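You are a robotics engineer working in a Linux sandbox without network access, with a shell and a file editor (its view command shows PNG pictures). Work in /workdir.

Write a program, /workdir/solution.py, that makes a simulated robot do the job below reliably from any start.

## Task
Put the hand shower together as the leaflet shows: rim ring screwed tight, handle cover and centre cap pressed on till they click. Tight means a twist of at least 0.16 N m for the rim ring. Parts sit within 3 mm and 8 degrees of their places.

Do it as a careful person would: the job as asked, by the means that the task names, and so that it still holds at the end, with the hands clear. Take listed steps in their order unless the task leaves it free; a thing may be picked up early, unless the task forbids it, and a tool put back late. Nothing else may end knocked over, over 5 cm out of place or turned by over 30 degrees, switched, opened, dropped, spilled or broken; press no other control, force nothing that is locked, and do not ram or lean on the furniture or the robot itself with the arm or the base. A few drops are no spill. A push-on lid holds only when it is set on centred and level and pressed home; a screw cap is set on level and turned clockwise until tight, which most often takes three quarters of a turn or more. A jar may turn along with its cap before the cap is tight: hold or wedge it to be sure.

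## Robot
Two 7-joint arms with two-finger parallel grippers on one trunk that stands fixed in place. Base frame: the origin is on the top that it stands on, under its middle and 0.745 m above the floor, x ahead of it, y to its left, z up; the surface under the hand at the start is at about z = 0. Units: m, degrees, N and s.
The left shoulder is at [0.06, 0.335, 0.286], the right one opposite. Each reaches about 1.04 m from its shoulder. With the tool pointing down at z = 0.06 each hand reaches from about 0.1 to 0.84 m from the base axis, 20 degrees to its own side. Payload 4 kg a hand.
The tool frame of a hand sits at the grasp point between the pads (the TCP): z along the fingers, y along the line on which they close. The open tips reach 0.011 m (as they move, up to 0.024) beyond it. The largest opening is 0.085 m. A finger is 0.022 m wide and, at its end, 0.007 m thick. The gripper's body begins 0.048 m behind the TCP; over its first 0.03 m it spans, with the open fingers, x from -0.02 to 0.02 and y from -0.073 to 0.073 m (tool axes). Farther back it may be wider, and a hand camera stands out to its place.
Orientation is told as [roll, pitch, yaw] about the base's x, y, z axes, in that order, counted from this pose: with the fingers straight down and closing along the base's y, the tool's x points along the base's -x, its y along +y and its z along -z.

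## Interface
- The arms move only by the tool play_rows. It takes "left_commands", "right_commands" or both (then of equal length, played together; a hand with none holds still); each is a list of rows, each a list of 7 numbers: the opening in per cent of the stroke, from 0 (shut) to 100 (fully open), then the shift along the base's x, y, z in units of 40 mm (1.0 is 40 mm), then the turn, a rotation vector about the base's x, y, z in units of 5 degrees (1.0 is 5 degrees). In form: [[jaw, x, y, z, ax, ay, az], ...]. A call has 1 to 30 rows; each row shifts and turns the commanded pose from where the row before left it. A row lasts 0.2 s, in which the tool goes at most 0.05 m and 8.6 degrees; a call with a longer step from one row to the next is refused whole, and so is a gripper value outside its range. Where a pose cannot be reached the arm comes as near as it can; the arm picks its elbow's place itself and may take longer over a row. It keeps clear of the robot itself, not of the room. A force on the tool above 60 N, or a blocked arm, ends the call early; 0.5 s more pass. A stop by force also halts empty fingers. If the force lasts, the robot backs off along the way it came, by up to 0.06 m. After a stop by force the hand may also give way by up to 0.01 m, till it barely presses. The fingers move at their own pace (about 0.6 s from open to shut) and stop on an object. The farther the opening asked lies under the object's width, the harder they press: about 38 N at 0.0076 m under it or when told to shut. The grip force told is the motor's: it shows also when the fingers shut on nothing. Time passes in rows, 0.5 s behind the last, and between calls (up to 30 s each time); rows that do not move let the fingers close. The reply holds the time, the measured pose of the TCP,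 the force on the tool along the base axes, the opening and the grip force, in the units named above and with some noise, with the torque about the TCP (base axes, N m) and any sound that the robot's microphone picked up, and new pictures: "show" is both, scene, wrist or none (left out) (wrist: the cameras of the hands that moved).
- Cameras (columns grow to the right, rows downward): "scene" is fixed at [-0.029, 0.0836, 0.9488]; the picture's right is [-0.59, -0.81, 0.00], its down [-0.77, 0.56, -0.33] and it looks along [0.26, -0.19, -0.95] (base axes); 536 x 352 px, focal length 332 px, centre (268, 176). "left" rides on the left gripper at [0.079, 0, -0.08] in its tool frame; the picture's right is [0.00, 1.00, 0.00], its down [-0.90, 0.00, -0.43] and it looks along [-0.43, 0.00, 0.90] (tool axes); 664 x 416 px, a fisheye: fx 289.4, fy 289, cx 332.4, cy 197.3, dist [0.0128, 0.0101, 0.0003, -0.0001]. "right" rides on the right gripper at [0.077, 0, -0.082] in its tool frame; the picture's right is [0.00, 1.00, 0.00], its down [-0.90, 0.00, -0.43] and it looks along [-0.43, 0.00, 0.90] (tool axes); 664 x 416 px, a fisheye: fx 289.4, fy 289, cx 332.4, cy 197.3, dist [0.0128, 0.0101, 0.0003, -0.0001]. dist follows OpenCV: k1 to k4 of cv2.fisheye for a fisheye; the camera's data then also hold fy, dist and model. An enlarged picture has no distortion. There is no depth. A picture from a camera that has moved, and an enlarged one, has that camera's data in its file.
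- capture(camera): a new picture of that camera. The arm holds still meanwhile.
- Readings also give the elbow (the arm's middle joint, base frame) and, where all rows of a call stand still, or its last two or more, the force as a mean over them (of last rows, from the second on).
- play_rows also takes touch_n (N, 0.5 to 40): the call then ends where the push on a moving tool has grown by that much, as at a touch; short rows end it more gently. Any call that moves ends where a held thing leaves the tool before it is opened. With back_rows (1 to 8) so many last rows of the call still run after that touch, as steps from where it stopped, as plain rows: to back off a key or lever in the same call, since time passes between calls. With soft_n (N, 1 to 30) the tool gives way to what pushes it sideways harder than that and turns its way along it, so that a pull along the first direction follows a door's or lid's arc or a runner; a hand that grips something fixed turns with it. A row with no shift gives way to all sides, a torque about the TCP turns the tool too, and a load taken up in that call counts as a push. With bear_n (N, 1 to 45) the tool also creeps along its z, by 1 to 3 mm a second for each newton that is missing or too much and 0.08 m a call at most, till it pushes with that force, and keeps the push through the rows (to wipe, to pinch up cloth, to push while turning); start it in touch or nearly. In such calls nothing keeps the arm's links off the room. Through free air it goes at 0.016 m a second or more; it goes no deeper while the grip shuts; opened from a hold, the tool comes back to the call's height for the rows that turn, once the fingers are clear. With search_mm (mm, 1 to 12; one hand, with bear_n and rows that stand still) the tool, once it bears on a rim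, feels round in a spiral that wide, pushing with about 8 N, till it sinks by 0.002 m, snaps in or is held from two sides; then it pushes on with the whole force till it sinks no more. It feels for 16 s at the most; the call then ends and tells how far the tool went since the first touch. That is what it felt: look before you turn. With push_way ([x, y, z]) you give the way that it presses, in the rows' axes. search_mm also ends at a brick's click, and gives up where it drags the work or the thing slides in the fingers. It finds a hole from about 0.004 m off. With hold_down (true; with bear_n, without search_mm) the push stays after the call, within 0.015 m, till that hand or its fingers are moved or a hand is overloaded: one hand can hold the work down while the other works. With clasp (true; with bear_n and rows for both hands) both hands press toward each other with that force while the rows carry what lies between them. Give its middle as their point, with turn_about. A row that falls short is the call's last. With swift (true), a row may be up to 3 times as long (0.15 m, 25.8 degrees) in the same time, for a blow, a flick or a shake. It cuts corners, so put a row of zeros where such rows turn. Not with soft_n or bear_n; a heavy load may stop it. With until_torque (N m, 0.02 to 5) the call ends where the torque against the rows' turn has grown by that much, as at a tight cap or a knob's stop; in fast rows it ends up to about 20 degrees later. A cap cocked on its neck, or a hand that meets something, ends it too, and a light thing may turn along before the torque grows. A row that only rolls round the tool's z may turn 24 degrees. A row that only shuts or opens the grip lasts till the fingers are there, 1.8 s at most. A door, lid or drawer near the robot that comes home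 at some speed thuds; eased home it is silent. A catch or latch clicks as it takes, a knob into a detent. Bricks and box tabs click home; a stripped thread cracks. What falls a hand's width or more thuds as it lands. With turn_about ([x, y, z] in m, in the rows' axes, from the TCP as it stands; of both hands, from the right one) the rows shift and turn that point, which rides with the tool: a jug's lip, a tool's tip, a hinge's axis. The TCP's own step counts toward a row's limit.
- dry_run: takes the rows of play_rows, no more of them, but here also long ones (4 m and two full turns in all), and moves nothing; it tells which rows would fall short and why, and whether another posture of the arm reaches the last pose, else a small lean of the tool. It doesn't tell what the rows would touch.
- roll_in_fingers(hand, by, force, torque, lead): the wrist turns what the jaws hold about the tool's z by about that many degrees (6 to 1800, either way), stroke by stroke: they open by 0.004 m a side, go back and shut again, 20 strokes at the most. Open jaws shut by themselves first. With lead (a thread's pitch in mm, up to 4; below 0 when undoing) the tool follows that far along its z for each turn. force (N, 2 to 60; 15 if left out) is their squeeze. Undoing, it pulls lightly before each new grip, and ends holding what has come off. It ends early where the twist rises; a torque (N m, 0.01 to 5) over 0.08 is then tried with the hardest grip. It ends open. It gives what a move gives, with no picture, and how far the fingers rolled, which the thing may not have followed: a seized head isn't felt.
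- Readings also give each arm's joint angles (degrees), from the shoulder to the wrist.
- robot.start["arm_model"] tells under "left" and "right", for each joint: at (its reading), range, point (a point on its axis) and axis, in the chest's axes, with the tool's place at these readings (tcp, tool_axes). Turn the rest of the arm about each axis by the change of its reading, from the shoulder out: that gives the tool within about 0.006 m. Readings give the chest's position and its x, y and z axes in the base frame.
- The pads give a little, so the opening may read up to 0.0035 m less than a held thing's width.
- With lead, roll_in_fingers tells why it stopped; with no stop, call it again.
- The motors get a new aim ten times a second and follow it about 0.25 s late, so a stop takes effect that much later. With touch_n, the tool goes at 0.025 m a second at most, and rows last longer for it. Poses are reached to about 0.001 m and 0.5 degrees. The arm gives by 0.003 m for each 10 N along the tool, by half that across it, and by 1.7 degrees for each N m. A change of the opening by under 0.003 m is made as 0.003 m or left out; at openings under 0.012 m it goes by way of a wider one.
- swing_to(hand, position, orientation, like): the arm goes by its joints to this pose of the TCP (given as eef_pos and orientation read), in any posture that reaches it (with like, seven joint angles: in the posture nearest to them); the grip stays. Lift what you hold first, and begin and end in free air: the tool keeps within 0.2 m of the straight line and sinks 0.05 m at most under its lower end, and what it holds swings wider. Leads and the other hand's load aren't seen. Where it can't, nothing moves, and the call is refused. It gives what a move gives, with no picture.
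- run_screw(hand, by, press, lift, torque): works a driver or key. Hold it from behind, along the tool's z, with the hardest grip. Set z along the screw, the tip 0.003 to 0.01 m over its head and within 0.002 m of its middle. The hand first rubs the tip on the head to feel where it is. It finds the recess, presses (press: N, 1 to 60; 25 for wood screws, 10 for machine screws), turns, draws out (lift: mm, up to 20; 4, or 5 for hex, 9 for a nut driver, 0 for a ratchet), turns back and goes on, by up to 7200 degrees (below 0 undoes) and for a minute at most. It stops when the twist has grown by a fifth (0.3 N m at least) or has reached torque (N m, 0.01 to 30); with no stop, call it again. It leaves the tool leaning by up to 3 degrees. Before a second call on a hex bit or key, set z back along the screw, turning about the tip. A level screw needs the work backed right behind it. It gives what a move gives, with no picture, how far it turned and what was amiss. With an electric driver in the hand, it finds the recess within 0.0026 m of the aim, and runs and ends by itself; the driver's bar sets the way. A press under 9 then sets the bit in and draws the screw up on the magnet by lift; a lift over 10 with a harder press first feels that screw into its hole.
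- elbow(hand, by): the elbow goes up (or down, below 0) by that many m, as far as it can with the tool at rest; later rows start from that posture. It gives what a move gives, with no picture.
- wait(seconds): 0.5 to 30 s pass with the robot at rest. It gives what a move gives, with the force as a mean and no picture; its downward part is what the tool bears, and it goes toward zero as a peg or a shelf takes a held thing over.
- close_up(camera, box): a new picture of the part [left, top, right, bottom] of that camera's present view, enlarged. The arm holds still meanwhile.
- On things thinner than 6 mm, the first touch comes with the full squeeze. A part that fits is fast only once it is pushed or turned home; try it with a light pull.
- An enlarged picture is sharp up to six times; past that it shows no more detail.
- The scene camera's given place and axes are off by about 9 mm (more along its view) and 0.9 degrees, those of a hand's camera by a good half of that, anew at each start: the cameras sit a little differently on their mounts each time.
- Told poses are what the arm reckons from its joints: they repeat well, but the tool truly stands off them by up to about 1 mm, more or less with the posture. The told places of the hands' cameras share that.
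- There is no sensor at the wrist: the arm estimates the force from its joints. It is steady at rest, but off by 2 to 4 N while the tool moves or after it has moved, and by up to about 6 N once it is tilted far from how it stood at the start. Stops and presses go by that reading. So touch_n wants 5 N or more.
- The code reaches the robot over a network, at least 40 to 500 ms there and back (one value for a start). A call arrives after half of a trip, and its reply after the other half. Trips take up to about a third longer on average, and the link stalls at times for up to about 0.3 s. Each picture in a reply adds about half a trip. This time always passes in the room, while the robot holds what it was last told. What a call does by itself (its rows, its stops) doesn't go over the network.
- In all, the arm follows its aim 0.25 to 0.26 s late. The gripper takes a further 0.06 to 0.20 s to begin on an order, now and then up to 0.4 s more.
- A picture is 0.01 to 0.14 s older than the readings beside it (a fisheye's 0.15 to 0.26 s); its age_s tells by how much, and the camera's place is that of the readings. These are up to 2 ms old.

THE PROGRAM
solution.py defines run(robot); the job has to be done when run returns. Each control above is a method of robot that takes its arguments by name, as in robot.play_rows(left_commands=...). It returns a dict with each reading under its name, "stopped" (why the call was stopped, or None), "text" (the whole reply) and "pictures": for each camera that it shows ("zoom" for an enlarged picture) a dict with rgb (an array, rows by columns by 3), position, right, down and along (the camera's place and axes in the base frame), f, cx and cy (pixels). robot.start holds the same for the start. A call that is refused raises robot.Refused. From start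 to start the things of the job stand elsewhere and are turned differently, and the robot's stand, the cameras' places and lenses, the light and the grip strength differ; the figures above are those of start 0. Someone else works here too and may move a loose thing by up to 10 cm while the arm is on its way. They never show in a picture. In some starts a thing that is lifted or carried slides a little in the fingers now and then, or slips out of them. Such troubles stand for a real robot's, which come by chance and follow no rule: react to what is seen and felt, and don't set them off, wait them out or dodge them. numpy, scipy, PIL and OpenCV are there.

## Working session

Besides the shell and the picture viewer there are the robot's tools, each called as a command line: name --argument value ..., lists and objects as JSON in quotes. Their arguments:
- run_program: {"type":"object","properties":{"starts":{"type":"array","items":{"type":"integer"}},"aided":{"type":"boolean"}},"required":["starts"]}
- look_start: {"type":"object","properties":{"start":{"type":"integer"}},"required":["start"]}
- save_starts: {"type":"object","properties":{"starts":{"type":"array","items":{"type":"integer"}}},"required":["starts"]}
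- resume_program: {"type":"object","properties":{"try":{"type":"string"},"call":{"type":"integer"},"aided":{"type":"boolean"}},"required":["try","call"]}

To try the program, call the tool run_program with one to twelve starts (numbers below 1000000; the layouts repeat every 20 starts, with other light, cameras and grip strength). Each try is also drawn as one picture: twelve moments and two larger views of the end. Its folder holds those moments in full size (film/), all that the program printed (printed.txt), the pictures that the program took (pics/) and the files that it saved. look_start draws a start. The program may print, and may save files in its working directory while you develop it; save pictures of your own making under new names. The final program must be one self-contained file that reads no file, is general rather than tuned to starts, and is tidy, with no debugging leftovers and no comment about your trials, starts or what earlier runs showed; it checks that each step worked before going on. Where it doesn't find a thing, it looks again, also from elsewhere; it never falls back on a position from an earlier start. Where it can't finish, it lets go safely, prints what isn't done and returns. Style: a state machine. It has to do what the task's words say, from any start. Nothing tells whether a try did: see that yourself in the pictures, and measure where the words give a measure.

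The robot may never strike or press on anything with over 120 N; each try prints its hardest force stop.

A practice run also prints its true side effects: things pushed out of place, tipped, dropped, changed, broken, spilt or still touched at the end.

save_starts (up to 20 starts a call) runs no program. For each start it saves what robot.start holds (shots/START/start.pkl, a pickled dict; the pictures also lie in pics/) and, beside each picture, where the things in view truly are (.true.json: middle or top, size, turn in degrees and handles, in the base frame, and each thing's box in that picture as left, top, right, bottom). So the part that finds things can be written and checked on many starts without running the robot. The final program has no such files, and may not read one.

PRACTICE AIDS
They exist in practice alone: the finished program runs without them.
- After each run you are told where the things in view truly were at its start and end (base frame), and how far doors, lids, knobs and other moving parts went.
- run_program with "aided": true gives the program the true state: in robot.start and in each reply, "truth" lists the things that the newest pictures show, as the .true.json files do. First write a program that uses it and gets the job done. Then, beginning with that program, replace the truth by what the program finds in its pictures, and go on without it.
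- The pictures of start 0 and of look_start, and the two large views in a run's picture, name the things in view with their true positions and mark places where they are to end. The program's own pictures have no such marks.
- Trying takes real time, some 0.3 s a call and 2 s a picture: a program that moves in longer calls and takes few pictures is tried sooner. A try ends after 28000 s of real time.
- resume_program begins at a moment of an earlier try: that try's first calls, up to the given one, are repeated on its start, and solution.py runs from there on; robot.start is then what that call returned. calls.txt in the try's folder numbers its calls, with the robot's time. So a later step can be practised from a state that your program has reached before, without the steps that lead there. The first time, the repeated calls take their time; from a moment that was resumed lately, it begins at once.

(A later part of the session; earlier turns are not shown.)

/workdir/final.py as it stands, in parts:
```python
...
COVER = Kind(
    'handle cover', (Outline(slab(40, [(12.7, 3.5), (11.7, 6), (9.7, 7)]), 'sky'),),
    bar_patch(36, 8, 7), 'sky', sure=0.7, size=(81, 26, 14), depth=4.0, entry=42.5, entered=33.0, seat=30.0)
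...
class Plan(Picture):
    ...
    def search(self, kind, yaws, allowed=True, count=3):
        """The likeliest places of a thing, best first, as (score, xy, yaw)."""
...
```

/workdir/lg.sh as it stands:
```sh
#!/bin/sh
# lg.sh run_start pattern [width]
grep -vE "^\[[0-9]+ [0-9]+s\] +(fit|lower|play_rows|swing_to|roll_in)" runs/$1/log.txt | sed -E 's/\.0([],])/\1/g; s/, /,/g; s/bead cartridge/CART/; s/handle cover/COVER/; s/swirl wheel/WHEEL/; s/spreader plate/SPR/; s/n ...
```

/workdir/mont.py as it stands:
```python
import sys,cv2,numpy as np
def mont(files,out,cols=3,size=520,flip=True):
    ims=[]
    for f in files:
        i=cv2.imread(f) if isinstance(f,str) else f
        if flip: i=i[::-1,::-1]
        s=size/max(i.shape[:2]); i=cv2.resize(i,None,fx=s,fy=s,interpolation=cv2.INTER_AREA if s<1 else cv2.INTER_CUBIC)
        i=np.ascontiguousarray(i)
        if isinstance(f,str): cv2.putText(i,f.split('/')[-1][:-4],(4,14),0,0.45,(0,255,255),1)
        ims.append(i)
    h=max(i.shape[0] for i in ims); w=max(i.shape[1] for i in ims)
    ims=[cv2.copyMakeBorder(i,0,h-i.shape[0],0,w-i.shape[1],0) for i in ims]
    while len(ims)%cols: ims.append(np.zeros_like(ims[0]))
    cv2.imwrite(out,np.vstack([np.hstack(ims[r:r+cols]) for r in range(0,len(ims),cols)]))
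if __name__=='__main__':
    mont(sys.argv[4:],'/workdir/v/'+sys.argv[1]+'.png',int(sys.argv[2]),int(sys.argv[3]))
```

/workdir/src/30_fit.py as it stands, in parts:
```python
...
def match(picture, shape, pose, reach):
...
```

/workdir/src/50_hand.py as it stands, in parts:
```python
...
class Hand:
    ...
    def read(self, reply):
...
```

```bash
cd /workdir; grep -n "handle cover\|lower\|play_rows" runs/036_start60/log.txt | sed -n '6,62p' | sed -E 's/\.0([],])/\1/g; s/, /,/g; s/handle cover/COVER/; s/the force on the tool changed by as much as was asked.*//' | cut -c1-200
```

```text
22:[51 99s] approach COVER -> PICK | l [265.9,-248.2,104.8] hd -38 gap 85.2 grasp left hd -37 tips 15.0 cost 0.2 TRUE [260,-250,19] tilt 0 yaw 142.0
23:[58 109s]       lower from [259.9,-249.4,55.6] to 39.3: touch=False at [260.1,-250.1,39.4] tips 15.9
24:[61 113s] pick COVER -> ALIGN | l [260.6,-250.3,105.4] hd -38 gap 26.0 held [-0.1,0,-20.4] tilt 0.0 yaw 0.0 TRUE [260,-250,85] tilt 0 yaw 142.0
26:[63 115s] find_seat COVER -> None | l [190.4,-48.3,105.1] hd -90 gap 26.0 seat [240.4,-120.9,30] TRUE [190,-48,85] tilt 0 yaw 90.0
28:[64 115s] measure_held COVER -> True | l [190.4,-48.3,105.1] hd -90 gap 26.0 held [-2.7,-0.2,-22.6] tilt 0.5 yaw 0.0 TRUE [190,-48,85] tilt 0 yaw 90.0
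29:[71 124s]     play_rows {'touch_n': 6.0} -> stopped in row 6 (left hand): 
30:[71 124s]       lower from [240.5,-123.2,68.5] to 49.6: touch=True at [240.7,-123.1,63.7] tips 39.4 part z 41.1
31:[72 129s]     play_rows {'bear_n': 10,'search_mm': 3.0} -> the left tool went since the first touch: [0.0023,0.0013,-0.0119] | stopped in row 3 (left hand): it sank and bears again,or is held from 
32:[74 132s] insert COVER -> PRESS | l [242.7,-121.3,105] hd -90 gap 36.0  TRUE [243,-121,31] tilt 0 yaw 90.0
33:[81 143s]     play_rows {'touch_n': 6.0} -> stopped in row 19 (left hand): 
34:[81 143s]       lower from [240.8,-121,94.5] to 57.7: touch=True at [240.6,-120.4,62] tips 37.3
35:[81 143s] feel_top COVER -> 0.3 | l [240.6,-120.4,62] hd -90 gap 0.0  TRUE [243,-121,31] tilt 0 yaw 90.0
36:[91 155s] press COVER -> !! it does not click | l [240.5,-120.7,105.3] hd -90 gap 0.0  TRUE [243,-122,30] tilt 12 yaw 90.0
37:[93 157s] recover COVER -> APPROACH | l [240.6,-120.9,105.3] hd -89 gap 10.0  TRUE [243,-122,30] tilt 12 yaw 90.0
38:[93 157s] approach COVER -> SURVEY | l [240.6,-120.9,105.3] hd -89 gap 10.0 grasp left hd -37 tips 15.0 cost 0.2 TRUE [243,-122,30] tilt 12 yaw 90.0
39:[95 160s] survey COVER -> APPROACH | l [211,-60,299.7] hd 0 gap 85.2 {'handle': [245,-124],'swirl ': [142,153],'spread': [314,-66],'nozzle': [146,95],'rim se': [215,166],'rim ri': [151,9],'centre':
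40:[95 160s]   SURVEY d011 COVER ok got [245,-124] yaw -90 true [243,-122,30] tilt 12 yaw 90.0
41:[97 167s]   INSPECT d012 COVER WRONG views 1 got [243.2,-118.6,19] 0 true [243,-122,30] 12 body [97,3]
43:[97 167s] approach COVER -> CHECK | l [246.5,-124.2,104.9] hd -90 gap 85.2 grasp left hd -37 tips 15.0 cost 0.2 TRUE [243,-122,30] tilt 12 yaw 90.0
44:[103 176s]       lower from [240.4,-121,94.5] to 57.7: touch=False at [240.6,-120.9,60.3] tips 35.6
45:[103 176s] feel_top COVER -> -1.4 | l [240.6,-120.9,60.3] hd -90 gap 0.0  TRUE [243,-122,30] tilt 8 yaw 90.0
46:[104 178s] check COVER -> PRESS | l [240.5,-120.8,105.9] hd -90 gap 0.0  TRUE [243,-122,31] tilt 12 yaw 90.0
47:[111 188s]       lower from [240.1,-121.3,95.5] to 57.7: touch=False at [240.5,-120.9,60.6] tips 35.9
48:[111 188s] feel_top COVER -> -1.1 | l [240.5,-120.9,60.6] hd -90 gap 0.0  TRUE [243,-122,30] tilt 9 yaw 90.0
49:[123 202s] press COVER -> !! it does not click | l [240.7,-120.6,106.8] hd -90 gap 0.0  TRUE [243,-123,30] tilt 10 yaw 90.0
50:[125 204s] recover COVER -> APPROACH | l [239.7,-120.9,107.1] hd -90 gap 10.0  TRUE [243,-123,30] tilt 10 yaw 90.0
51:[125 204s] approach COVER -> SURVEY | l [239.7,-120.9,107.1] hd -90 gap 10.0 grasp left hd -37 tips 15.0 cost 0.2 TRUE [243,-123,30] tilt 10 yaw 90.0
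52:[127 208s] survey COVER -> APPROACH | l [210.6,-60.8,301.7] hd 0 gap 84.8 {'handle': [245,-125],'swirl ': [141,153],'spread': [314,-66],'nozzle': [146,94],'rim se': [215,166],'rim ri': [152,9],'cen
53:[127 208s]   SURVEY d014 COVER ok got [245,-125] yaw -90 true [243,-123,30] tilt 10 yaw 90.0
54:[131 216s]   INSPECT d015 COVER ok views 2 got [242.4,-123.1,30.6] 9 true [243,-123,30] 10 body [98,3]
57:[131 216s] approach COVER -> CHECK | l [195.8,-105.4,116.5] hd -89 gap 84.8 grasp left hd -37 tips 15.0 cost 0.2 TRUE [243,-123,30] tilt 10 yaw 90.0
58:[138 230s]       lower from [240.1,-120.5,96.6] to 57.7: touch=False at [240.3,-120.2,60.9] tips 36.2
59:[138 230s] feel_top COVER -> -0.8 | l [240.3,-120.2,60.9] hd -90 gap 0.0  TRUE [243,-123,30] tilt 9 yaw 90.0
60:[139 231s] check COVER -> PRESS | l [240.8,-120.8,108.5] hd -90 gap 0.0  TRUE [243,-123,30] tilt 11 yaw 90.0
61:[146 241s]       lower from [240.5,-120.4,97.8] to 57.7: touch=False at [240.2,-120.1,61.5] tips 36.8
62:[146 241s] feel_top COVER -> -0.2 | l [240.2,-120.1,61.5] hd -90 gap 0.0  TRUE [243,-123,30] tilt 11 yaw 90.0
63:[156 253s] press COVER -> !! it does not click | l [239.7,-120.6,109] hd -90 gap 0.0  TRUE [243,-123,30] tilt 10 yaw 90.0
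64:[158 256s] recover COVER -> APPROACH | l [239.9,-120.6,109.2] hd -89 gap 10.0  TRUE [243,-123,30] tilt 10 yaw 90.0
65:[158 256s] approach COVER -> SURVEY | l [239.9,-120.6,109.2] hd -89 gap 10.0 grasp left hd -37 tips 15.0 cost 0.2 TRUE [243,-123,30] tilt 10 yaw 90.0
66:[160 259s] survey COVER -> APPROACH | l [210.4,-61.7,303] hd 0 gap 85.2 {'handle': [246,-125],'swirl ': [142,153],'spread': [315,-66],'nozzle': [146,95],'rim se': [215,166],'rim ri': [152,9],'centr
67:[160 259s]   SURVEY d018 COVER ok got [246,-125] yaw -90 true [243,-123,30] tilt 10 yaw 90.0
68:[164 267s]   INSPECT d019 COVER ok views 2 got [242.4,-123.4,30.1] 11 true [243,-123,30] 10 body [98,3]
71:[164 267s] approach COVER -> CHECK | l [196.9,-106.2,118.8] hd -90 gap 85.2 grasp left hd -37 tips 15.0 cost 0.2 TRUE [243,-123,30] tilt 10 yaw 90.0
72:[171 281s]       lower from [240.6,-121.2,98.4] to 57.7: touch=False at [240.2,-121.3,62.2] tips 37.5
73:[171 281s] feel_top COVER -> 0.5 | l [240.2,-121.3,62.2] hd -90 gap 0.0  TRUE [243,-123,30] tilt 10 yaw 90.0
74:[172 282s] check COVER -> PRESS | l [240,-121.5,109.8] hd -90 gap 0.0  TRUE [243,-123,30] tilt 10 yaw 90.0
75:[179 293s]       lower from [240.2,-120.7,99.2] to 57.7: touch=False at [240.4,-121.1,63.5] tips 38.8
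76:[179 293s] feel_top COVER -> 1.8 | l [240.4,-121.1,63.5] hd -90 gap 0.0  TRUE [243,-123,30] tilt 10 yaw 90.0
77:[189 306s] press COVER -> !! it does not click | l [240.6,-121.2,110.5] hd -90 gap 0.0  TRUE [243,-123,30] tilt 11 yaw 90.0
78:[191 309s] recover COVER -> APPROACH | l [240.6,-121.2,110.5] hd -90 gap 10.0  TRUE [243,-123,30] tilt 11 yaw 90.0
79:[191 309s] approach COVER -> SURVEY | l [240.6,-121.2,110.5] hd -90 gap 10.0 grasp left hd -37 tips 15.0 cost 0.2 TRUE [243,-123,30] tilt 11 yaw 90.0
80:[193 312s] survey COVER -> APPROACH | l [210.6,-62.3,305.3] hd 0 gap 84.8 {'handle': [245,-125],'swirl ': [141,152],'spread': [314,-66],'nozzle': [146,95],'rim se': [215,166],'rim ri': [152,8],'cen
81:[193 312s]   SURVEY d022 COVER ok got [245,-125] yaw -90 true [243,-123,30] tilt 11 yaw 90.0
82:[197 320s]   INSPECT d023 COVER ok views 2 got [242.3,-123.6,30.6] 9 true [243,-123,30] 11 body [98,3]
85:[197 320s] approach COVER -> CHECK | l [196,-107.1,120.8] hd -90 gap 84.8 grasp left hd -37 tips 15.0 cost 0.2 TRUE [243,-123,30] tilt 11 yaw 90.0
86:[204 334s]       lower from [240.3,-120.2,100.7] to 57.7: touch=False at [240.9,-120,64.1] tips 39.4
87:[204 334s] feel_top COVER -> 2.4 | l [240.9,-120,64.1] hd -90 gap 0.0  TRUE [243,-123,30] tilt 11 yaw 90.0
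```

```bash
cd /workdir && cat > t19.py <<'E'
import re,glob,sys,numpy as np,collections
rows=collections.defaultdict(list)
for f in sorted(sum((glob.glob(f'runs/{r}_*/log.txt') for r in sys.argv[1:]),[])):
    prior=None
    for l in open(f):
        m=re.match(r'\[.*?\] (pick|measure_held) (.*?) -> (\w+) \| (\w) (\[.*?\]) hd (\S+) gap (\S+) held (\[.*?\]) tilt (\S+) yaw (\S+) TRUE (\[.*?\]) tilt (\d+)',l)
        if not m: continue
        w,k,r,h,p,hd,gap,held,tilt,yaw,t,tt=m.groups(); p,held,t=(np.array(eval(x)) for x in (p,held,t)); a=np.radians(float(hd))
        if w=='pick': prior=held; continue
        d=t-p; true=np.array([d[0]*np.cos(a)+d[1]*np.sin(a),-d[0]*np.sin(a)+d[1]*np.cos(a),d[2]])
        rows[k].append((f.split('/')[1][-2:]+h,r[0],held-prior,true-prior,tilt,tt))
for k,v in rows.items():
    print(k)
    print('   '+'\n   '.join(' | '.join(f"{s}{r} m{d[0]:+.1f},{d[1]:+.1f},{d[2]:+.1f} t{t[0]:+.0f},{t[2]:+.0f} {ti}/{tt}" for s,r,d,t,ti,tt in v[i:i+4]) for i in range(0,len(v),4)))
E
python3 t19.py 036
```

```text
bead cartridge
   45rT m+0.1,-0.3,-0.5 t+0,+0 0.2/11 | 60lT m+0.0,-0.5,-0.2 t+1,-1 0.1/8 | 63rT m-0.8,+0.3,-0.6 t-0,-0 0.2/3 | 65rT m-0.1,+0.2,-0.7 t+0,-0 0.1/11
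   66lT m+0.7,+1.1,-0.3 t+0,-0 0.1/6 | 69lT m+0.3,+0.7,-0.6 t+1,+0 0.1/4 | 70lT m+0.6,-0.3,-0.4 t-0,-0 0.1/12 | 71rT m-0.2,-0.8,-0.5 t+1,-1 0.3/0
   72lT m+0.2,-0.7,+0.0 t+0,+0 0.0/56 | 73lT m-0.5,-0.9,-0.1 t-1,+0 0.1/11 | 74rT m+0.1,+0.5,-0.3 t+1,-0 0.3/2 | 76lT m+0.7,-0.0,+0.1 t+1,+1 0.1/2
handle cover
   45rT m-0.1,-0.1,-0.4 t-0,+1 0.2/0 | 60lT m-2.6,-0.2,-2.2 t-0,+0 0.5/0 | 60rT m+0.4,+0.5,-0.8 t+0,-1 0.1/0 | 63rT m+0.5,+0.7,-0.3 t+1,-0 0.0/0
   65rT m-1.2,+0.2,-2.1 t+0,+0 1.2/0 | 66rT m-0.4,+0.6,-0.5 t-0,-0 0.1/0 | 69rT m-0.4,+1.0,-0.7 t-1,-1 0.0/0 | 70lT m-1.4,-0.4,-2.1 t-1,-1 1.8/0
   71rT m+0.1,-0.4,-0.8 t+1,-0 0.3/0 | 72lT m-1.5,-0.3,-0.9 t-1,+0 0.2/0 | 73lT m-0.8,-0.9,-1.0 t-0,+0 0.1/0 | 74lT m+0.3,+0.5,-1.0 t+0,-0 0.3/0
   74lT m-0.4,+0.5,-5.6 t+1,-3 2.3/1 | 76lT m+0.1,-0.1,-0.8 t+1,-0 0.2/0
swirl wheel
   45rT m+0.1,-0.1,-0.3 t+0,-0 0.2/0 | 60rT m-0.7,+0.4,-0.6 t-0,-0 0.1/0 | 63rT m+0.0,+0.4,-0.4 t-0,+0 0.1/0 | 63rT m-0.5,+0.7,-0.4 t+0,+0 0.1/0
   65rT m+0.2,+0.1,-0.4 t+1,+0 0.0/0 | 66rT m+0.8,+0.6,-0.3 t+1,+1 0.3/1 | 69rT m+0.2,+0.6,-2.4 t+0,-1 1.5/0 | 70lT m-0.5,-0.6,+0.4 t-0,+2 0.4/3
   71rT m-0.4,-0.1,-0.5 t-0,+0 0.1/0 | 72lT m-0.5,-0.1,-0.4 t+0,-0 0.3/0 | 73lT m+0.0,-0.9,-0.3 t-1,-0 0.1/0 | 74lT m-0.3,+0.3,-0.5 t+0,-0 0.1/0
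   76lT m-0.9,+0.0,-0.3 t+0,-0 0.0/0
spreader plate
   45rT m+0.1,+0.0,-0.7 t-0,-0 0.3/0 | 60rT m+0.3,-0.3,-0.1 t+0,+0 0.0/0 | 63rT m-0.5,+0.8,-0.5 t-0,+0 0.4/0 | 65rT m-0.4,+0.1,-0.6 t-0,-0 0.0/0
   66rT m-0.2,+0.8,-0.4 t-0,-0 0.1/0 | 69rT m-0.6,-0.4,-0.6 t-1,-0 0.2/1 | 70lT m-0.3,-0.6,-0.4 t-0,+0 0.1/0 | 71lT m-0.4,+0.1,-0.6 t-0,+0 0.1/0
   72lT m-0.3,-0.6,-0.3 t-0,+0 0.3/0 | 73lT m-0.4,+0.3,-0.4 t+0,+0 0.1/0 | 74lT m-0.2,+0.0,-0.2 t+0,+0 0.3/0 | 76lT m+0.6,+0.4,-0.3 t+1,-0 0.1/0
nozzle plate
   45rT m+0.5,-0.2,-0.1 t+0,+0 0.1/0 | 60rT m-1.0,+0.6,-0.6 t-0,-0 0.1/0 | 63lT m+1.5,+0.7,+0.1 t+0,-0 0.1/0 | 65rT m-1.0,+0.4,-2.1 t+0,-0 1.4/0
   66lT m-0.9,+0.6,-0.8 t-1,-0 0.2/0 | 69rT m-1.3,+0.9,-2.1 t-1,-1 1.1/0 | 70lT m+0.1,-0.2,-0.5 t+1,-0 0.1/0 | 71lT m+0.3,-0.2,-0.3 t-0,-0 0.1/0
   72lT m+0.5,-0.6,+0.2 t+0,+0 0.1/0 | 73lT m+1.1,-0.7,+0.2 t+0,+0 0.1/0 | 74lT m+0.1,-0.4,+0.1 t+0,+0 0.2/0 | 76lT m+0.0,+0.1,-0.2 t+0,+0 0.1/0
rim seal
   45rT m+0.6,-1.0,-0.5 t+1,+0 0.1/0 | 60rT m+1.1,+1.2,-0.4 t+1,-0 0.4/0 | 63lT m-1.0,-0.2,+0.0 t-1,+0 0.0/1 | 65rT m+0.6,-0.4,+0.0 t+1,+0 0.1/1
   66lT m+0.1,+1.5,+0.0 t+1,+0 0.3/0 | 69rT m+2.1,+0.2,+0.0 t+1,+0 0.1/1 | 70lT m-0.2,+0.0,-0.1 t-0,+1 0.1/1 | 71lT m-0.7,+0.2,+0.0 t+0,+1 0.0/1
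   72lT m-0.5,-0.2,+0.0 t-0,+1 0.4/0 | 73lT m+0.2,-0.4,-0.1 t-0,-0 0.4/0 | 74lT m+0.5,+0.6,-0.2 t+1,-0 0.1/0 | 76lT m-0.4,+0.2,+0.0 t+0,+0 0.2/0
rim ring
   45rT m+0.3,-0.2,+0.0 t+0,+0 0.2/0 | 60rT m-0.4,+0.3,+0.1 t-1,+0 0.3/0 | 63lT m-0.6,-0.6,+0.1 t+1,+0 0.1/0 | 65rT m+0.0,-0.2,+0.0 t-0,-0 0.2/0
   66rT m-0.2,-0.2,+0.1 t-0,+0 0.2/1 | 69rT m+0.3,+0.6,-0.1 t+0,-1 0.1/0 | 70rT m-0.1,+0.1,+0.1 t+0,+0 0.2/0 | 71rT m+0.2,-0.2,+0.0 t+1,+0 0.3/0
   72lT m+0.4,-0.0,+0.2 t+1,+0 0.2/0 | 73lT m+0.7,-0.9,+0.2 t+1,+0 0.2/0 | 74lT m+0.7,+0.3,-0.2 t+1,+0 0.2/0 | 76lT m+0.0,-0.4,+0.3 t+0,+0 0.1/0
centre cap
   45rT m+0.2,+0.1,-0.3 t+1,+0 0.3/1 | 60lT m-0.7,+0.3,+0.0 t-0,+0 0.1/0 | 63rT m-0.1,-0.1,-0.4 t-0,-1 0.3/1 | 65rT m-0.1,-0.4,-0.3 t+0,+0 0.2/0
   66lT m+0.6,+0.5,-0.4 t+1,+0 0.1/0 | 69rT m-0.2,+0.8,-0.5 t-1,-0 0.2/1 | 70rT m+0.1,+0.5,-0.2 t+0,+0 0.1/0 | 71rT m+0.0,+0.1,-0.4 t+1,+0 0.2/0
   72lT m-0.6,-0.7,+0.0 t+1,+1 0.1/0 | 73lT m+0.0,-0.3,-0.4 t+1,-0 0.4/1 | 74lT m-0.5,+0.6,+0.0 t+0,+0 0.1/0 | 76lT m-0.1,-0.8,-0.2 t+1,-0 0.0/0
```

```bash
cd /workdir && ls runs/036_start60/pics | sed -n 1,40p | tr '\n' ' '; python3 mont.py a 3 440 runs/036_start60/o*measure_held_handlec.jpg runs/036_start70/o*measure_held_handlec.jpg runs/036_start65/o*measure_held_handlec.jpg runs/036_start74/o*measure_held_handlec.jpg;  grep -n "handle cover\|lower\|play_rows" runs/036_start74/log.txt | sed -n '6,28p' | sed -E 's/\.0([],])/\1/g; s/, /,/g; s/handle cover/COVER/; s/the force on the tool changed by as much as was asked.*//' | cut -c1-250
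```

```text
000_left.json 000_left.png 000_right.json 000_right.png 000_scene.json 000_scene.png 009_left.json 009_left.png 012_zoom.json 012_zoom.png 014_zoom.json 014_zoom.png 017_zoom.json 017_zoom.png 019_zoom.json 019_zoom.png 022_left.json 022_left.png 025_zoom.json 025_zoom.png 039_zoom.json 039_zoom.png 040_zoom.json 040_zoom.png 064_zoom.json 064_zoom.png 079_zoom.json 079_zoom.png 080_zoom.json 080_zoom.png 116_left.json 116_left.png 119_zoom.json 119_zoom.png 152_left.json 152_left.png 155_zoom.json 155_zoom.png 157_zoom.json 157_zoom.png 25:[62 152s] approach COVER -> PICK | l [219.4,-168.2,104.8] hd -142 gap 85.2 grasp left hd 219 tips 15.0 cost 0.6 TRUE [220,-169,19] tilt 0 yaw -141.0
26:[66 160s]       lower from [220,-168.3,55.8] to 39.3: touch=False at [220.3,-168.2,39] tips 15.5
27:[69 164s] pick COVER -> ALIGN | l [220.1,-168.1,105.1] hd -142 gap 26.0 held [0,-0,-20.2] tilt 0.0 yaw 0.0 TRUE [220,-169,85] tilt 0 yaw -141.0
29:[71 168s] find_seat COVER -> None | l [309.6,-183.8,105.2] hd -45 gap 26.0 seat [396.8,-198.1,30] TRUE [310,-184,85] tilt 0 yaw -45.0
32:[72 168s] measure_held COVER -> True | l [309.6,-183.8,105.2] hd -45 gap 26.0 held [0.3,0.5,-21.2] tilt 0.3 yaw -0.1 TRUE [310,-184,85] tilt 0 yaw -45.0
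33:[79 180s]     play_rows {'touch_n': 6.0} -> stopped in row 13 (left hand): 
34:[79 180s]       lower from [396,-198.4,66.6] to 48.2: touch=True at [396.3,-198.2,55.2] tips 30.9 part z 34.0
35:[80 188s]     play_rows {'bear_n': 10,'search_mm': 3.0} -> the left tool went since the first touch: [-0.0009,0.0026,0.0005] | stopped in row 3 (left hand): it sank and bears again,or is held from two sides; the commanded pose is now the measured 
36:[80 188s] insert COVER -> !! it does not go in | l [395.3,-196,55.4] hd -44 gap 26.0  TRUE [396,-197,32] tilt 1 yaw -44.0
37:[81 190s] recover COVER -> ALIGN | l [395.1,-195.1,105.2] hd -44 gap 26.0  TRUE [396,-196,81] tilt 1 yaw -44.0
39:[83 191s] find_seat COVER -> None | l [310.3,-182.1,104.6] hd -45 gap 26.0 seat [396.4,-197.3,30] TRUE [311,-183,81] tilt 1 yaw -45.0
41:[84 191s] measure_held COVER -> True | l [310.3,-182.1,104.6] hd -45 gap 26.0 held [-0.4,0.5,-25.8] tilt 2.3 yaw -0.1 TRUE [311,-183,81] tilt 1 yaw -45.0
42:[91 202s]     play_rows {'touch_n': 6.0} -> stopped in row 7 (left hand): 
43:[91 202s]       lower from [397,-198.2,71] to 52.8: touch=True at [397,-197.7,66.6] tips 42.3 part z 40.8
44:[92 206s]     play_rows {'bear_n': 10,'search_mm': 3.0} -> the left tool went since the first touch: [-0.001,0.0009,-0.0114] | stopped in row 3 (left hand): it sank and bears again,or is held from two sides; the commanded pose is now the measured 
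45:[94 208s] insert COVER -> PRESS | l [396,-197.3,105.6] hd -45 gap 36.0  TRUE [396,-198,31] tilt 0 yaw -45.0
46:[101 220s]       lower from [396.3,-197.1,94.1] to 57.7: touch=False at [397,-197.9,62] tips 37.3
47:[101 220s] feel_top COVER -> 0.3 | l [397,-197.9,62] hd -45 gap 0.0  TRUE [396,-198,31] tilt 0 yaw -45.0
48:[104 224s]     play_rows {} -> heard: snap
49:[105 226s] press COVER -> CHECK | l [396.6,-196.8,106] hd -45 gap 0.0  TRUE [396,-198,30] tilt 0 yaw -45.0
50:[112 238s]       lower from [396.5,-197.4,95.5] to 57.7: touch=False at [396.4,-197.8,60.8] tips 36.1
51:[112 238s] feel_top COVER -> -0.9 | l [396.4,-197.8,60.8] hd -45 gap 0.0  TRUE [396,-198,30] tilt 0 yaw -45.0
52:[113 239s] check COVER -> APPROACH | l [396.6,-197.3,106.6] hd -45 gap 0.0  TRUE [396,-198,30] tilt 0 yaw -45.0
```

View /workdir/v/a.png

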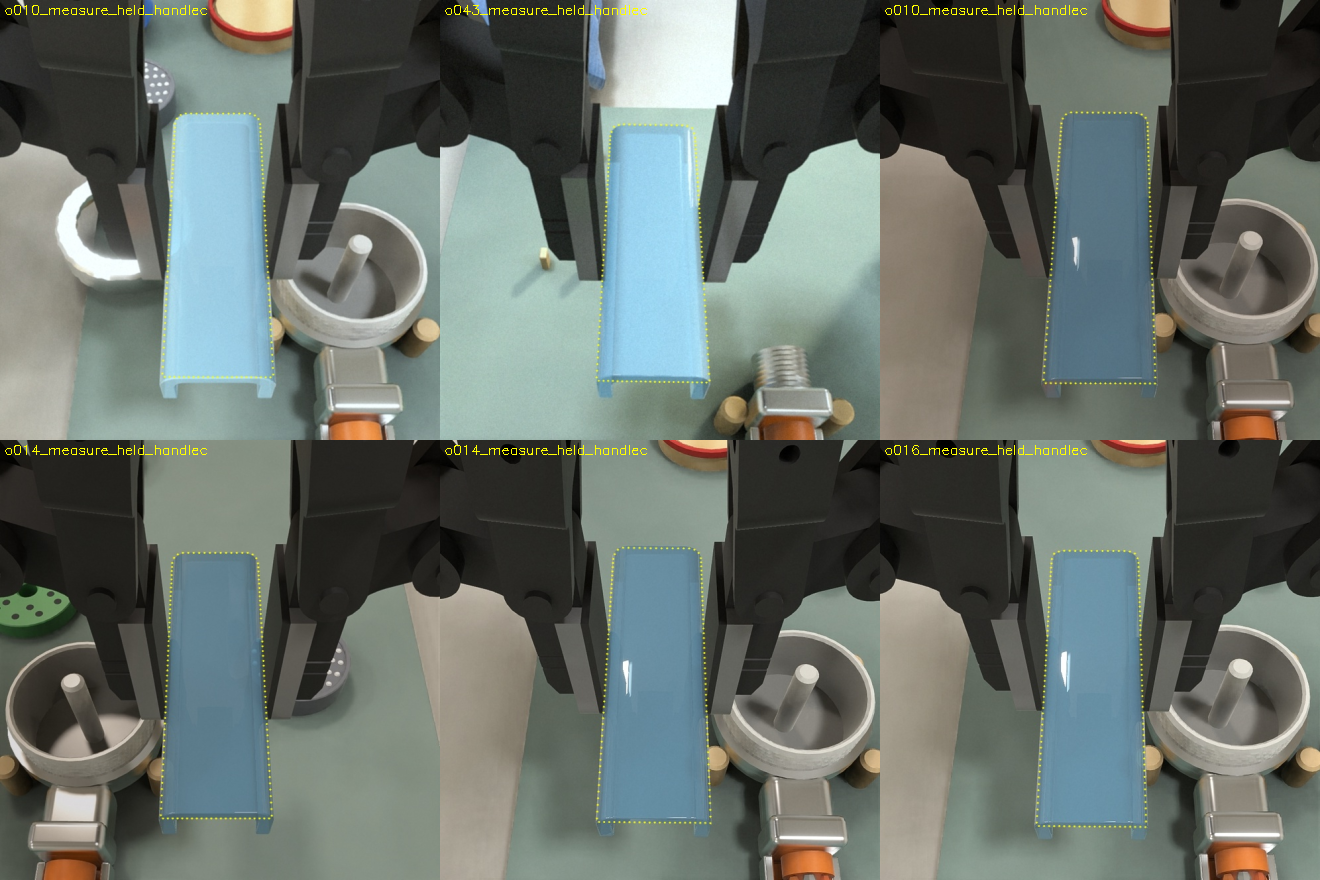

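```bash
cd /workdir && ./lg.sh 036_start60 "(pick|approach|INSPECT).*COVER" 170 | sed -n '13,40p' | grep -v SURVEY; grep -c search_mm runs/036_*/log.txt | tr '\n' ' '; echo; for s in runs/036_*; do grep -A1 search_mm $s/log.txt | grep -E "insert|search" | sed -E 's/.*first touch: (\[[^]]*\]).*/\1/; s/.*insert ([a-z ]*) -> ([^|]*).*/\1 \2/' | tr '\n' ' '; echo $s; done
```

```text
[197 320s]   INSPECT d023 COVER ok views 2 got [242.3,-123.6,30.6] 9 true [243,-123,30] 11 body [98,3]
[197 320s] approach COVER -> CHECK | l [196,-107.1,120.8] hd -90 gap 84.8 grasp left hd -37 tips 15.0 cost 0.2 TRUE [243,-123,30] tilt 11 yaw 90.0
[209 339s]   INSPECT d026 COVER WRONG views 1 got [241.9,-123.6,32.4] 0 true [243,-123,30] 11 body [98,3]
[209 339s] approach COVER -> PICK | l [241.1,-123.5,111] hd -90 gap 85.2 grasp left hd -89 tips 28.4 cost 44.5 TRUE [243,-123,30] tilt 11 yaw 90.0
[215 349s] pick COVER -> !! the fingers did not close on it | l [241.2,-123.9,59.3] hd -89 gap 34.8  TRUE [243,-123,30] tilt 9 yaw 90.0
[219 353s]   INSPECT d028 COVER ok views 1 got [242,-123.8,32.4] 0 true [243,-123,30] 9 body [98,3]
[219 353s] approach COVER -> PICK | l [242,-126.1,111.4] hd -89 gap 84.8 grasp left hd -89 tips 28.4 cost 46.5 TRUE [243,-123,30] tilt 9 yaw 90.0
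[226 364s] pick COVER -> !! the fingers did not close on it | l [243,-110.6,61.9] hd -89 gap 34.8  TRUE [242,-123,31] tilt 6 yaw 90.0
[230 368s]   INSPECT d030 COVER ok views 1 got [241.9,-123.4,32.4] 0 true [242,-123,31] 6 body [98,2]
[230 368s] approach COVER -> PICK | l [242.5,-126.2,111.4] hd -89 gap 84.8 grasp left hd -90 tips 28.4 cost 45.7 TRUE [242,-123,31] tilt 6 yaw 90.0
[237 379s] pick COVER -> !! the fingers did not close on it | l [241.4,-137.3,58.9] hd -90 gap 34.8  TRUE [242,-123,32] tilt 15 yaw 90.0
[241 384s]   INSPECT d032 COVER ok views 1 got [242.1,-123.6,32.4] 0 true [243,-123,31] 8 body [98,3]
[241 384s] approach COVER -> PICK | l [241.8,-126.1,110.9] hd -90 gap 84.8 grasp left hd -89 tips 28.4 cost 52.6 TRUE [243,-123,31] tilt 8 yaw 90.0
[250 397s] pick COVER -> !! the fingers did not close on it | l [243.5,-96.7,62.1] hd -90 gap 34.8  TRUE [240,-122,31] tilt 0 yaw 90.0
[254 401s]   INSPECT d034 COVER ok views 1 got [239.3,-122.2,32.4] 0 true [240,-122,31] 0 body [97,-0]
[254 401s] approach COVER -> APPROACH | l [242.9,-125.4,110.7] hd -90 gap 84.8 grasp right hd 90 tips 28.4 cost 35.2 TRUE [240,-122,31] tilt 0 yaw 90.0
[267 433s]   INSPECT d040 COVER ok views 1 got [239.4,-122.5,32.4] 0 true [240,-122,31] 0 body [95,-0]
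[267 433s] approach COVER -> PICK | r [239.5,-122.6,105] hd 90 gap 85.2 grasp right hd 90 tips 28.4 cost 22.2 TRUE [240,-122,31] tilt 0 yaw 90.0
[277 447s] pick COVER -> ALIGN | r [239.5,-122.5,104.6] hd 90 gap 26.0 held [0.5,0,-19.8] tilt 0.0 yaw 0.0 TRUE [240,-122,83] tilt 0 yaw 90.0
runs/036_start45/log.txt:1 runs/036_start60/log.txt:2 runs/036_start63/log.txt:0 runs/036_start65/log.txt:1 runs/036_start66/log.txt:2 runs/036_start69/log.txt:0 runs/036_start70/log.txt:1 runs/036_start71/log.txt:1 runs/036_start72/log.txt:3 runs/036_start73/log.txt:1 runs/036_start74/log.txt:3 runs/036_start76/log.txt:0 
[0.0013, -0.0015, -0.001] centre cap CHECK  runs/036_start45
[0.0023, 0.0013, -0.0119] handle cover PRESS  [0.0004, -0.0004, 0.0] nozzle plate CHECK  runs/036_start60
runs/036_start63
[0.0003, -0.0006, 0.0] handle cover PRESS  runs/036_start65
[0.0, 0.0003, -0.0104] swirl wheel CHECK  [-0.0007, 0.0009, 0.0] spreader plate CHECK  runs/036_start66
runs/036_start69
[-0.0009, 0.0009, -0.0113] handle cover PRESS  runs/036_start70
[0.0007, -0.0014, -0.0011] centre cap CHECK  runs/036_start71
[-0.0012, -0.0001, -0.0104] handle cover PRESS  [-0.0001, 0.0003, -0.011] nozzle plate CHECK  [-0.0013, 0.0019, -0.0037] centre cap PRESS  runs/036_start72
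[-0.0006, 0.0008, -0.0054] centre cap CHECK  runs/036_start73
[-0.0009, 0.0026, 0.0005] handle cover !! it does not go in  [-0.001, 0.0009, -0.0114] handle cover PRESS  [-0.0011, 0.0025, 0.0001] centre cap PRESS  runs/036_start74
runs/036_start76
```

```bash
cd /workdir && grep -n "" runs/036_start69/log.txt | sed -E 's/\.0([],])/\1/g; s/, /,/g; s/centre cap/CAP/; s/the force on the tool changed by as much as was asked.*//' | awk '/approach rim ring -> PICK/{p=1} p' | grep -v "fit " | head -44 | cut -c1-220
```

```text
125:[251 447s] approach rim ring -> PICK | r [218.8,-98.2,104.3] hd 40 gap 85.1 grasp right hd 50 tips 15.5 cost 0.0 TRUE [222,-101,19] tilt 0 yaw -152.0
126:[258 457s]       lower from [222.4,-100.1,47.7] to 34.6: touch=False at [222.6,-100.1,33.1] tips 16.5
127:[261 462s] pick rim ring -> ALIGN | r [222.5,-100.3,104.6] hd 50 gap 59.3 held [-1.2,-0,-15.7] tilt 0.0 yaw 0.0 TRUE [222,-101,89] tilt 0 yaw -152.0
129:[263 465s] find_seat rim ring -> None | r [261.9,-121,104.2] hd -8 gap 59.3 seat [331.9,-130.8,43] TRUE [261,-121,88] tilt 0 yaw 150.0
132:[264 465s] measure_held rim ring -> True | r [261.9,-121,104.2] hd -8 gap 59.3 held [-0.9,0.6,-15.8] tilt 0.1 yaw -0.0 TRUE [261,-121,88] tilt 0 yaw 150.0
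133:[271 476s]     play_rows {'touch_n': 6.0} -> stopped in row 9 (right hand): 
134:[271 476s]       lower from [332.7,-131.8,70.2] to 55.8: touch=True at [332.4,-131.9,62.7] tips 43.4 part z 46.9
135:[271 476s] insert rim ring -> TIGHTEN | r [332.4,-131.9,62.7] hd -8 gap 59.3  TRUE [331,-132,47] tilt 0 yaw 150.0
136:[272 543s]     roll_in_fingers {'hand': 'right','by': 1080,'force': 25,'torque': 0.4,'lead': 2.0} -> fingers rolled: 727.0 | strokes: 7 | stopped: the twist at the wrist rose to the torque asked for
137:[273 556s]     roll_in_fingers {'hand': 'right','by': 1080,'force': 25,'torque': 0.4,'lead': 2.0} -> fingers rolled: 1.0 | strokes: 2 | stopped: the twist at the wrist rose to the torque asked for
138:[274 557s] tighten rim ring -> CHECK | r [331,-130.9,105.2] hd -25 gap 74.1  TRUE [331,-132,43] tilt 0 yaw 153.0
139:[281 568s]     play_rows {'touch_n': 6.0} -> stopped in row 13 (right hand): 
140:[281 568s]       lower from [332.3,-131.4,91.9] to 67.9: touch=True at [332.1,-131.4,70.4] tips 48.0
141:[281 568s] feel_top rim ring -> -1.5 | r [332.1,-131.4,70.4] hd -8 gap 43.3  TRUE [331,-132,43] tilt 0 yaw 153.0
142:[282 569s] check rim ring -> APPROACH | r [332.4,-130.9,105.4] hd -8 gap 43.3  TRUE [331,-132,43] tilt 0 yaw 153.0
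144:[284 571s] approach CAP -> PICK | r [411.2,-50.6,104.8] hd -30 gap 85.1 grasp right hd 330 tips 15.0 cost 0.8 TRUE [411,-54,18] tilt 0 yaw 60.0
145:[287 578s]       lower from [411.3,-53.1,55.8] to 39.8: touch=False at [411.6,-53.5,39.4] tips 15.2
146:[290 582s] pick CAP -> ALIGN | r [412,-53.5,105.1] hd -30 gap 17.9 held [-0.3,0,-21.4] tilt 0.0 yaw 0.0 TRUE [411,-53,84] tilt 1 yaw 61.0
148:[292 584s] find_seat CAP -> None | r [276.8,-88.6,104.4] hd -38 gap 17.9 seat [332.1,-130.8,53] TRUE [276,-88,83] tilt 1 yaw 52.0
151:[293 584s] measure_held CAP -> True | r [276.8,-88.6,104.4] hd -38 gap 17.9 held [-0.5,0.8,-21.9] tilt 0.2 yaw 0.0 TRUE [276,-88,83] tilt 1 yaw 52.0
152:[300 595s]     play_rows {'touch_n': 6.0} -> stopped in row 9 (right hand): 
153:[300 595s]       lower from [331.6,-131.4,85.1] to 71.9: touch=True at [332.1,-132,75.7] tips 50.9 part z 53.8
154:[302 598s] insert CAP -> PRESS | r [332.2,-132,104.5] hd -38 gap 27.4  TRUE [331,-132,54] tilt 0 yaw 52.0
155:[309 608s]     play_rows {'touch_n': 6.0} -> stopped in row 8 (right hand): 
156:[309 608s]       lower from [331.4,-130.6,94.3] to 79.7: touch=True at [331.3,-131,82.6] tips 57.9
157:[309 608s] feel_top CAP -> -1.1 | r [331.3,-131,82.6] hd -8 gap 0.0  TRUE [331,-131,54] tilt 0 yaw 52.0
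158:[313 614s]     play_rows {} -> heard: snap
159:[314 615s] press CAP -> CHECK | r [331.8,-131,104.4] hd -8 gap 0.0  TRUE [331,-131,53] tilt 0 yaw 52.0
160:[321 624s]     play_rows {'touch_n': 6.0} -> stopped in row 8 (right hand): 
161:[321 624s]       lower from [332,-131.5,94.5] to 79.7: touch=True at [331.4,-131.3,81.4] tips 56.7
162:[321 624s] feel_top CAP -> -2.3 | r [331.4,-131.3,81.4] hd -8 gap 0.0  TRUE [331,-131,53] tilt 0 yaw 52.0
163:[322 626s] check CAP -> !! it is not in its place | r [331.9,-131.2,105.6] hd -8 gap 0.0  TRUE [331,-131,53] tilt 0 yaw 52.0
164:[324 628s] recover CAP -> APPROACH | r [331.7,-131.2,105.3] hd -8 gap 9.9  TRUE [331,-131,53] tilt 0 yaw 52.0
165:[324 628s] approach CAP -> SURVEY | r [331.7,-131.2,105.3] hd -8 gap 9.9 grasp right hd 330 tips 15.0 cost 0.8 TRUE [331,-131,53] tilt 0 yaw 52.0
167:[327 631s] confirm CAP -> False | r [335.1,-176.3,300.3] hd 45 gap 84.7  TRUE [331,-131,53] tilt 0 yaw 52.0
169:[328 631s] confirm CAP -> False | r [335.1,-176.3,300.3] hd 45 gap 84.7  TRUE [331,-131,53] tilt 0 yaw 52.0
170:[328 631s] survey CAP -> APPROACH | r [335.1,-176.3,300.3] hd 45 gap 84.7 {'centre': [362,-163]} TRUE [331,-131,53] tilt 0 yaw 52.0
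171:[328 631s]   SURVEY d044 CAP WRONG got [362,-163] yaw 0 true [331,-131,53] tilt 0 yaw 52.0
172:[332 638s]   INSPECT d045 CAP ok views 2 got None None true [331,-131,53] 0 body [-1,-1]
175:[332 638s] approach CAP -> !! it is not where it was seen | r [310.6,-180.4,114.7] hd -50 gap 84.7 grasp right hd 330 tips 15.0 cost 0.8 TRUE [331,-131,53] tilt 0 yaw 52.0
176:[333 641s] recover CAP -> APPROACH | r [310.8,-180.4,114.7] hd -50 gap 84.7  TRUE [331,-131,53] tilt 0 yaw 52.0
177:[333 641s] approach CAP -> SURVEY | r [310.8,-180.4,114.7] hd -50 gap 84.7 grasp right hd 330 tips 15.0 cost 0.8 TRUE [331,-131,53] tilt 0 yaw 52.0
179:[336 645s] confirm CAP -> False | r [335.7,-176.9,299.8] hd 45 gap 84.7  TRUE [331,-131,53] tilt 0 yaw 52.0
181:[337 645s] confirm CAP -> False | r [335.7,-176.9,299.8] hd 45 gap 84.7  TRUE [331,-131,53] tilt 0 yaw 52.0
```

```bash
cd /workdir && for s in 60 63 65 45 69; do echo "== $s"; grep -n "" runs/036_start$s/log.txt | sed -E 's/^[0-9]+://; s/\.0([],])/\1/g; s/, /,/g; s/swirl wheel/WHEEL/; s/the force on the tool changed by as much as was asked.*//; s/play_rows.*-> //' | awk '/approach WHEEL -> PICK/{p=1} /find_seat WHEEL -> None/{p=0} p' | grep -vE "fit |recover|SURVEY|survey|confirm" | head -12 | cut -c1-175; done
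```

```text
== 60
[308 489s] approach WHEEL -> PICK | r [173.6,109.8,115] hd 60 gap 85.2 grasp right hd 360 tips 18.1 cost 9.2 TRUE [132,157,15] tilt 31 yaw -166.0
[315 506s]       lower from [141.7,158,54.8] to 40.4: touch=False at [141.7,157.1,40.5] tips 19.9
[317 510s] pick WHEEL -> !! the fingers did not close on it | r [142.2,155.6,43.8] hd -0 gap 52.8  TRUE [128,158,13] tilt 25 yaw -163.0
[323 517s]   INSPECT d047 WHEEL ok views 2 got [128.3,158.1,13] 25 true [128,158,13] 25 body [-184,-112]
[323 517s] approach WHEEL -> PICK | r [89.6,124.8,115.1] hd -30 gap 84.8 grasp right hd 340 tips 5.3 cost 4.4 TRUE [128,158,13] tilt 25 yaw -163.0
[330 533s]     stopped in row 13 (right hand): 
[330 533s]       lower from [125.9,158.1,52.1] to 27.3: touch=True at [126.8,158.3,31.4] tips 11.1
[334 538s] pick WHEEL -> SET_ASIDE | r [126.5,158,105.2] hd -20 gap 45.6 held [2.4,0,-20.3] tilt 25.3 yaw 20.4 TRUE [129,157,85] tilt 26 yaw -164.0
[338 547s]     stopped in row 17 (right hand): 
[338 547s]       lower from [218.1,77.4,67.9] to 31.0: touch=True at [219,78.5,41.9] tips 19.9 part z 21.6
[340 550s] set_aside WHEEL -> APPROACH | r [218.1,77.6,105.3] hd 75 gap 57.2  TRUE [219,83,16] tilt 0 yaw -69.0
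[342 551s]   INSPECT d050 WHEEL ok views 1 got [218.6,82.9,16] 0 true [219,83,16] 0 body [-109,-20]
== 63
[105 195s] approach WHEEL -> PICK | r [241.1,57.7,115.1] hd 160 gap 85.3 grasp right hd 196 tips 2.6 cost 6.7 TRUE [237,114,11] tilt 21 yaw -48.0
[109 210s]     stopped in row 13 (right hand): 
[109 210s]       lower from [239.1,116.3,52.3] to 24.5: touch=True at [239.7,116.8,31.6] tips 11.4
[111 212s]     stopped in row 1 (right hand): the held thing left the tool; the commanded pose is now the measured one
[112 214s] pick WHEEL -> !! the fingers did not close on it | r [241.2,118.2,42.4] hd -164 gap 55.1  TRUE [231,140,4] tilt 0 yaw -43.0
[116 219s] approach WHEEL -> !! it is not where it was seen | r [237,114.6,104.8] hd 166 gap 85.3 grasp right hd 196 tips 2.6 cost 6.7 TRUE [231,140,4] tilt 0 yaw -43.0
[122 230s] approach WHEEL -> PICK | r [234.5,130.6,103.8] hd 120 gap 85.3 grasp right hd 110 tips 2.8 cost 0.5 TRUE [231,140,4] tilt 0 yaw -43.0
[125 236s]       lower from [231.6,140.5,51] to 24.8: touch=False at [232.1,141.3,24] tips 3.8
[128 241s] pick WHEEL -> ALIGN | r [231.6,140.3,103.6] hd 110 gap 45.2 held [-0.5,0,-20.1] tilt 0.0 yaw 0.0 TRUE [232,140,84] tilt 0 yaw -42.0
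[141 260s] approach WHEEL -> PICK | r [344.1,-154.3,114.5] hd 120 gap 85.3 grasp right hd 50 tips 47.9 cost 0.6 TRUE [297,-162,51] tilt 74 yaw 150.0
[148 277s]       lower from [297.7,-161.4,83.7] to 69.9: touch=False at [297.6,-162.2,68.9] tips 48.7
[151 281s] pick WHEEL -> SET_ASIDE | r [297.8,-162.2,110.9] hd 50 gap 45.2 held [0.1,0,-18] tilt 74.6 yaw -76.4 TRUE [297,-162,93] tilt 73 yaw 150.0
== 65
[98 245s] approach WHEEL -> PICK | r [184.9,14.8,115.9] hd 31 gap 85.3 grasp right hd 135 tips 11.3 cost 1.2 TRUE [169,74,15] tilt 33 yaw -132.0
[105 268s]       lower from [168.7,74,52.8] to 33.3: touch=False at [168.3,73.9,33.4] tips 13.2
[108 273s] pick WHEEL -> SET_ASIDE | r [168.9,73.1,106.3] hd 136 gap 45.1 held [-0.8,0,-19.6] tilt 32.7 yaw -128.4 TRUE [170,73,88] tilt 33 yaw -133.0
[112 283s]     stopped in row 16 (right hand): 
[112 283s]       lower from [240.7,41.3,69.6] to 31.1: touch=True at [240.6,42.2,45] tips 22.9 part z 25.4
[114 287s] set_aside WHEEL -> APPROACH | r [240.5,41.6,105.5] hd 61 gap 55.9  TRUE [239,37,16] tilt 0 yaw 153.0
[116 289s]   INSPECT d018 WHEEL ok views 1 got [238.5,36.8,16] 0 true [239,37,16] 0 body [-182,56]
[116 289s] approach WHEEL -> PICK | r [240.5,41.5,105.4] hd 61 gap 85.3 grasp right hd 60 tips 14.8 cost 0.1 TRUE [239,37,16] tilt 0 yaw 153.0
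[120 298s]       lower from [238.7,36.8,52.3] to 36.8: touch=False at [238.5,36.9,36.8] tips 16.6
[123 304s] pick WHEEL -> ALIGN | r [238.9,36.8,106.1] hd 61 gap 45.1 held [-0.1,-0,-21] tilt 0.0 yaw 0.0 TRUE [239,37,85] tilt 0 yaw 153.0
[124 306s]     stopped in row 8 (right hand): the held thing left the tool; the commanded pose is now the measured one
[124 306s] find_seat WHEEL -> !! it slipped out of the fingers | r [264,-158,104.9] hd 23 gap 0.0 seat [328.4,-130.8,22] TRUE [265,-144,16] tilt 0 yaw 96.0
== 45
[105 208s] approach WHEEL -> PICK | r [186.8,16.2,114.8] hd 30 gap 85.1 grasp right hd 135 tips 11.8 cost 1.2 TRUE [170,74,15] tilt 33 yaw -132.0
[110 226s]       lower from [169.4,73.5,51.9] to 33.8: touch=False at [170.2,73.9,33.5] tips 13.3
[112 230s] pick WHEEL -> !! the fingers did not close on it | r [170.5,75,36.1] hd 135 gap 55.3  TRUE [168,149,4] tilt 0 yaw -158.0
[116 236s] approach WHEEL -> !! it is not where it was seen | r [171.9,73,104.9] hd 105 gap 85.1 grasp right hd 135 tips 11.8 cost 1.2 TRUE [168,149,4] tilt 0 yaw -158.0
[124 247s] approach WHEEL -> PICK | r [176,138.2,104] hd 70 gap 85.1 grasp right hd 70 tips 2.8 cost 0.1 TRUE [168,149,4] tilt 0 yaw -158.0
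[128 256s]       lower from [168.3,148.2,51.3] to 24.8: touch=False at [168.2,148,22.9] tips 2.7
[131 260s] pick WHEEL -> ALIGN | r [168.4,147.7,103.9] hd 70 gap 46.4 held [0.1,0,-19.2] tilt 0.0 yaw 0.0 TRUE [168,148,85] tilt 0 yaw -158.0
== 69
[97 197s] approach WHEEL -> PICK | r [294.8,83.9,114.7] hd 170 gap 85.1 grasp right hd 196 tips 2.5 cost 7.2 TRUE [282,141,11] tilt 20 yaw 1.0
[104 217s]     stopped in row 14 (right hand): 
[104 217s]       lower from [285.1,141.9,52] to 24.5: touch=True at [284.3,142.8,30.1] tips 10.0
[106 220s]     stopped in row 1 (right hand): the held thing left the tool; the commanded pose is now the measured one
[107 221s] pick WHEEL -> !! the fingers did not close on it | r [285,142.5,32] hd -164 gap 55.1  TRUE [279,161,4] tilt 0 yaw 14.0
[111 226s] approach WHEEL -> APPROACH | r [282.8,140.7,105.3] hd 166 gap 85.1 grasp right hd 200 tips 2.8 cost 53.2 TRUE [279,161,4] tilt 0 yaw 14.0
[113 229s] approach WHEEL -> PICK | r [279.8,161.6,105] hd -160 gap 85.1 grasp right hd 200 tips 2.8 cost 54.0 TRUE [279,161,4] tilt 0 yaw 14.0
[116 236s]       lower from [279.3,160.7,52.1] to 24.8: touch=False at [279.8,161.1,23.5] tips 3.3
[119 241s] pick WHEEL -> ALIGN | r [279.4,160.7,104.7] hd -160 gap 45.6 held [0.5,0,-19.7] tilt 0.0 yaw 0.0 TRUE [279,160,85] tilt 0 yaw 14.0
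```

```bash
cd /workdir && python3 - <<'E'
import re,glob,collections,numpy as np
d=collections.defaultdict(list); e=collections.defaultdict(list)
for f in sorted(glob.glob('runs/03[236]_*/log.txt')):
    L=open(f).read().split('\n')
    for i,l in enumerate(L):
        m=re.match(r'\[.*?\] feel_top (.*?) -> (\S+) .*TRUE \[.*, (\S+)\] tilt (\d+)',l)
        if m and abs(float(m[2]))<6: d[m[1],int(float(m[3]))].append(float(m[2]))
        m=re.search(r'touch=(\w+).*part z (\S+)',l)
        if m:
            n=next((x for x in L[i+1:i+4] if re.match(r'\[.*?\] (insert|set_aside|pick)',x)),'')
            k=re.match(r'\[.*?\] insert (.*?) -> ',n)
            if k and '036' in f: e[k[1]].append(m[2]+('' if m[1]=='True' else 'n'))
for k,v in sorted(d.items()): print(k,len(v),np.round(np.percentile(v,[0,10,50,90,100]),1))
for k,v in e.items(): print(k,' '.join(sorted(v)))
E
```

```text
('bead cartridge', 24) 19 [-2.  -1.6 -1.3 -1.1 -0.6]
('bead cartridge', 25) 1 [-1.2 -1.2 -1.2 -1.2 -1.2]
('centre cap', 53) 29 [-2.6 -2.5 -1.6 -1.4 -1.2]
('centre cap', 54) 12 [-1.1 -0.6 -0.2  0.   0.1]
('handle cover', 30) 21 [-1.7 -1.1 -0.8  0.5  2.4]
('handle cover', 31) 15 [-0.9  0.1  0.3  0.7  1. ]
('nozzle plate', 40) 24 [-1.7 -1.  -0.6 -0.3 -0.2]
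('rim ring', 43) 20 [-1.5 -0.9 -0.7 -0.5 -0.2]
('spreader plate', 30) 24 [-1.7 -1.1 -0.7 -0.4 -0.2]
('swirl wheel', 22) 24 [-1.8 -1.1 -0.7 -0.3 -0.2]
bead cartridge 24.9 25.0 25.1 25.1n 25.4 25.7 26.0 26.1 26.2 26.2 26.4 26.5
handle cover 30.3 30.5 30.5 30.6 30.7 31.1 31.3 31.7 34.0 39.6 40.6 40.8 41.0 41.1
swirl wheel 42.5 42.9 43.6 43.9 44.1 44.1 44.4 44.5 44.8 45.6 46.3 55.7
spreader plate 43.4 43.9 44.1 44.4 44.5 44.6 44.7 44.7 44.8 44.9 45.2 54.9
nozzle plate 44.0 45.2 46.1 46.1 46.3 46.4 46.8 47.0 47.5 47.8 57.0 57.6
rim seal 47.4 47.5 47.5 47.6 47.6 47.6 47.6 47.6 47.7 47.9 47.9 48.1
rim ring 46.4 46.6 46.6 46.6 46.6 46.7 46.7 46.7 46.8 46.8 46.8 46.9
centre cap 53.3 53.3 53.4 53.5 53.7 53.7 53.8 56.9 57.4 57.6 57.7 57.7
```

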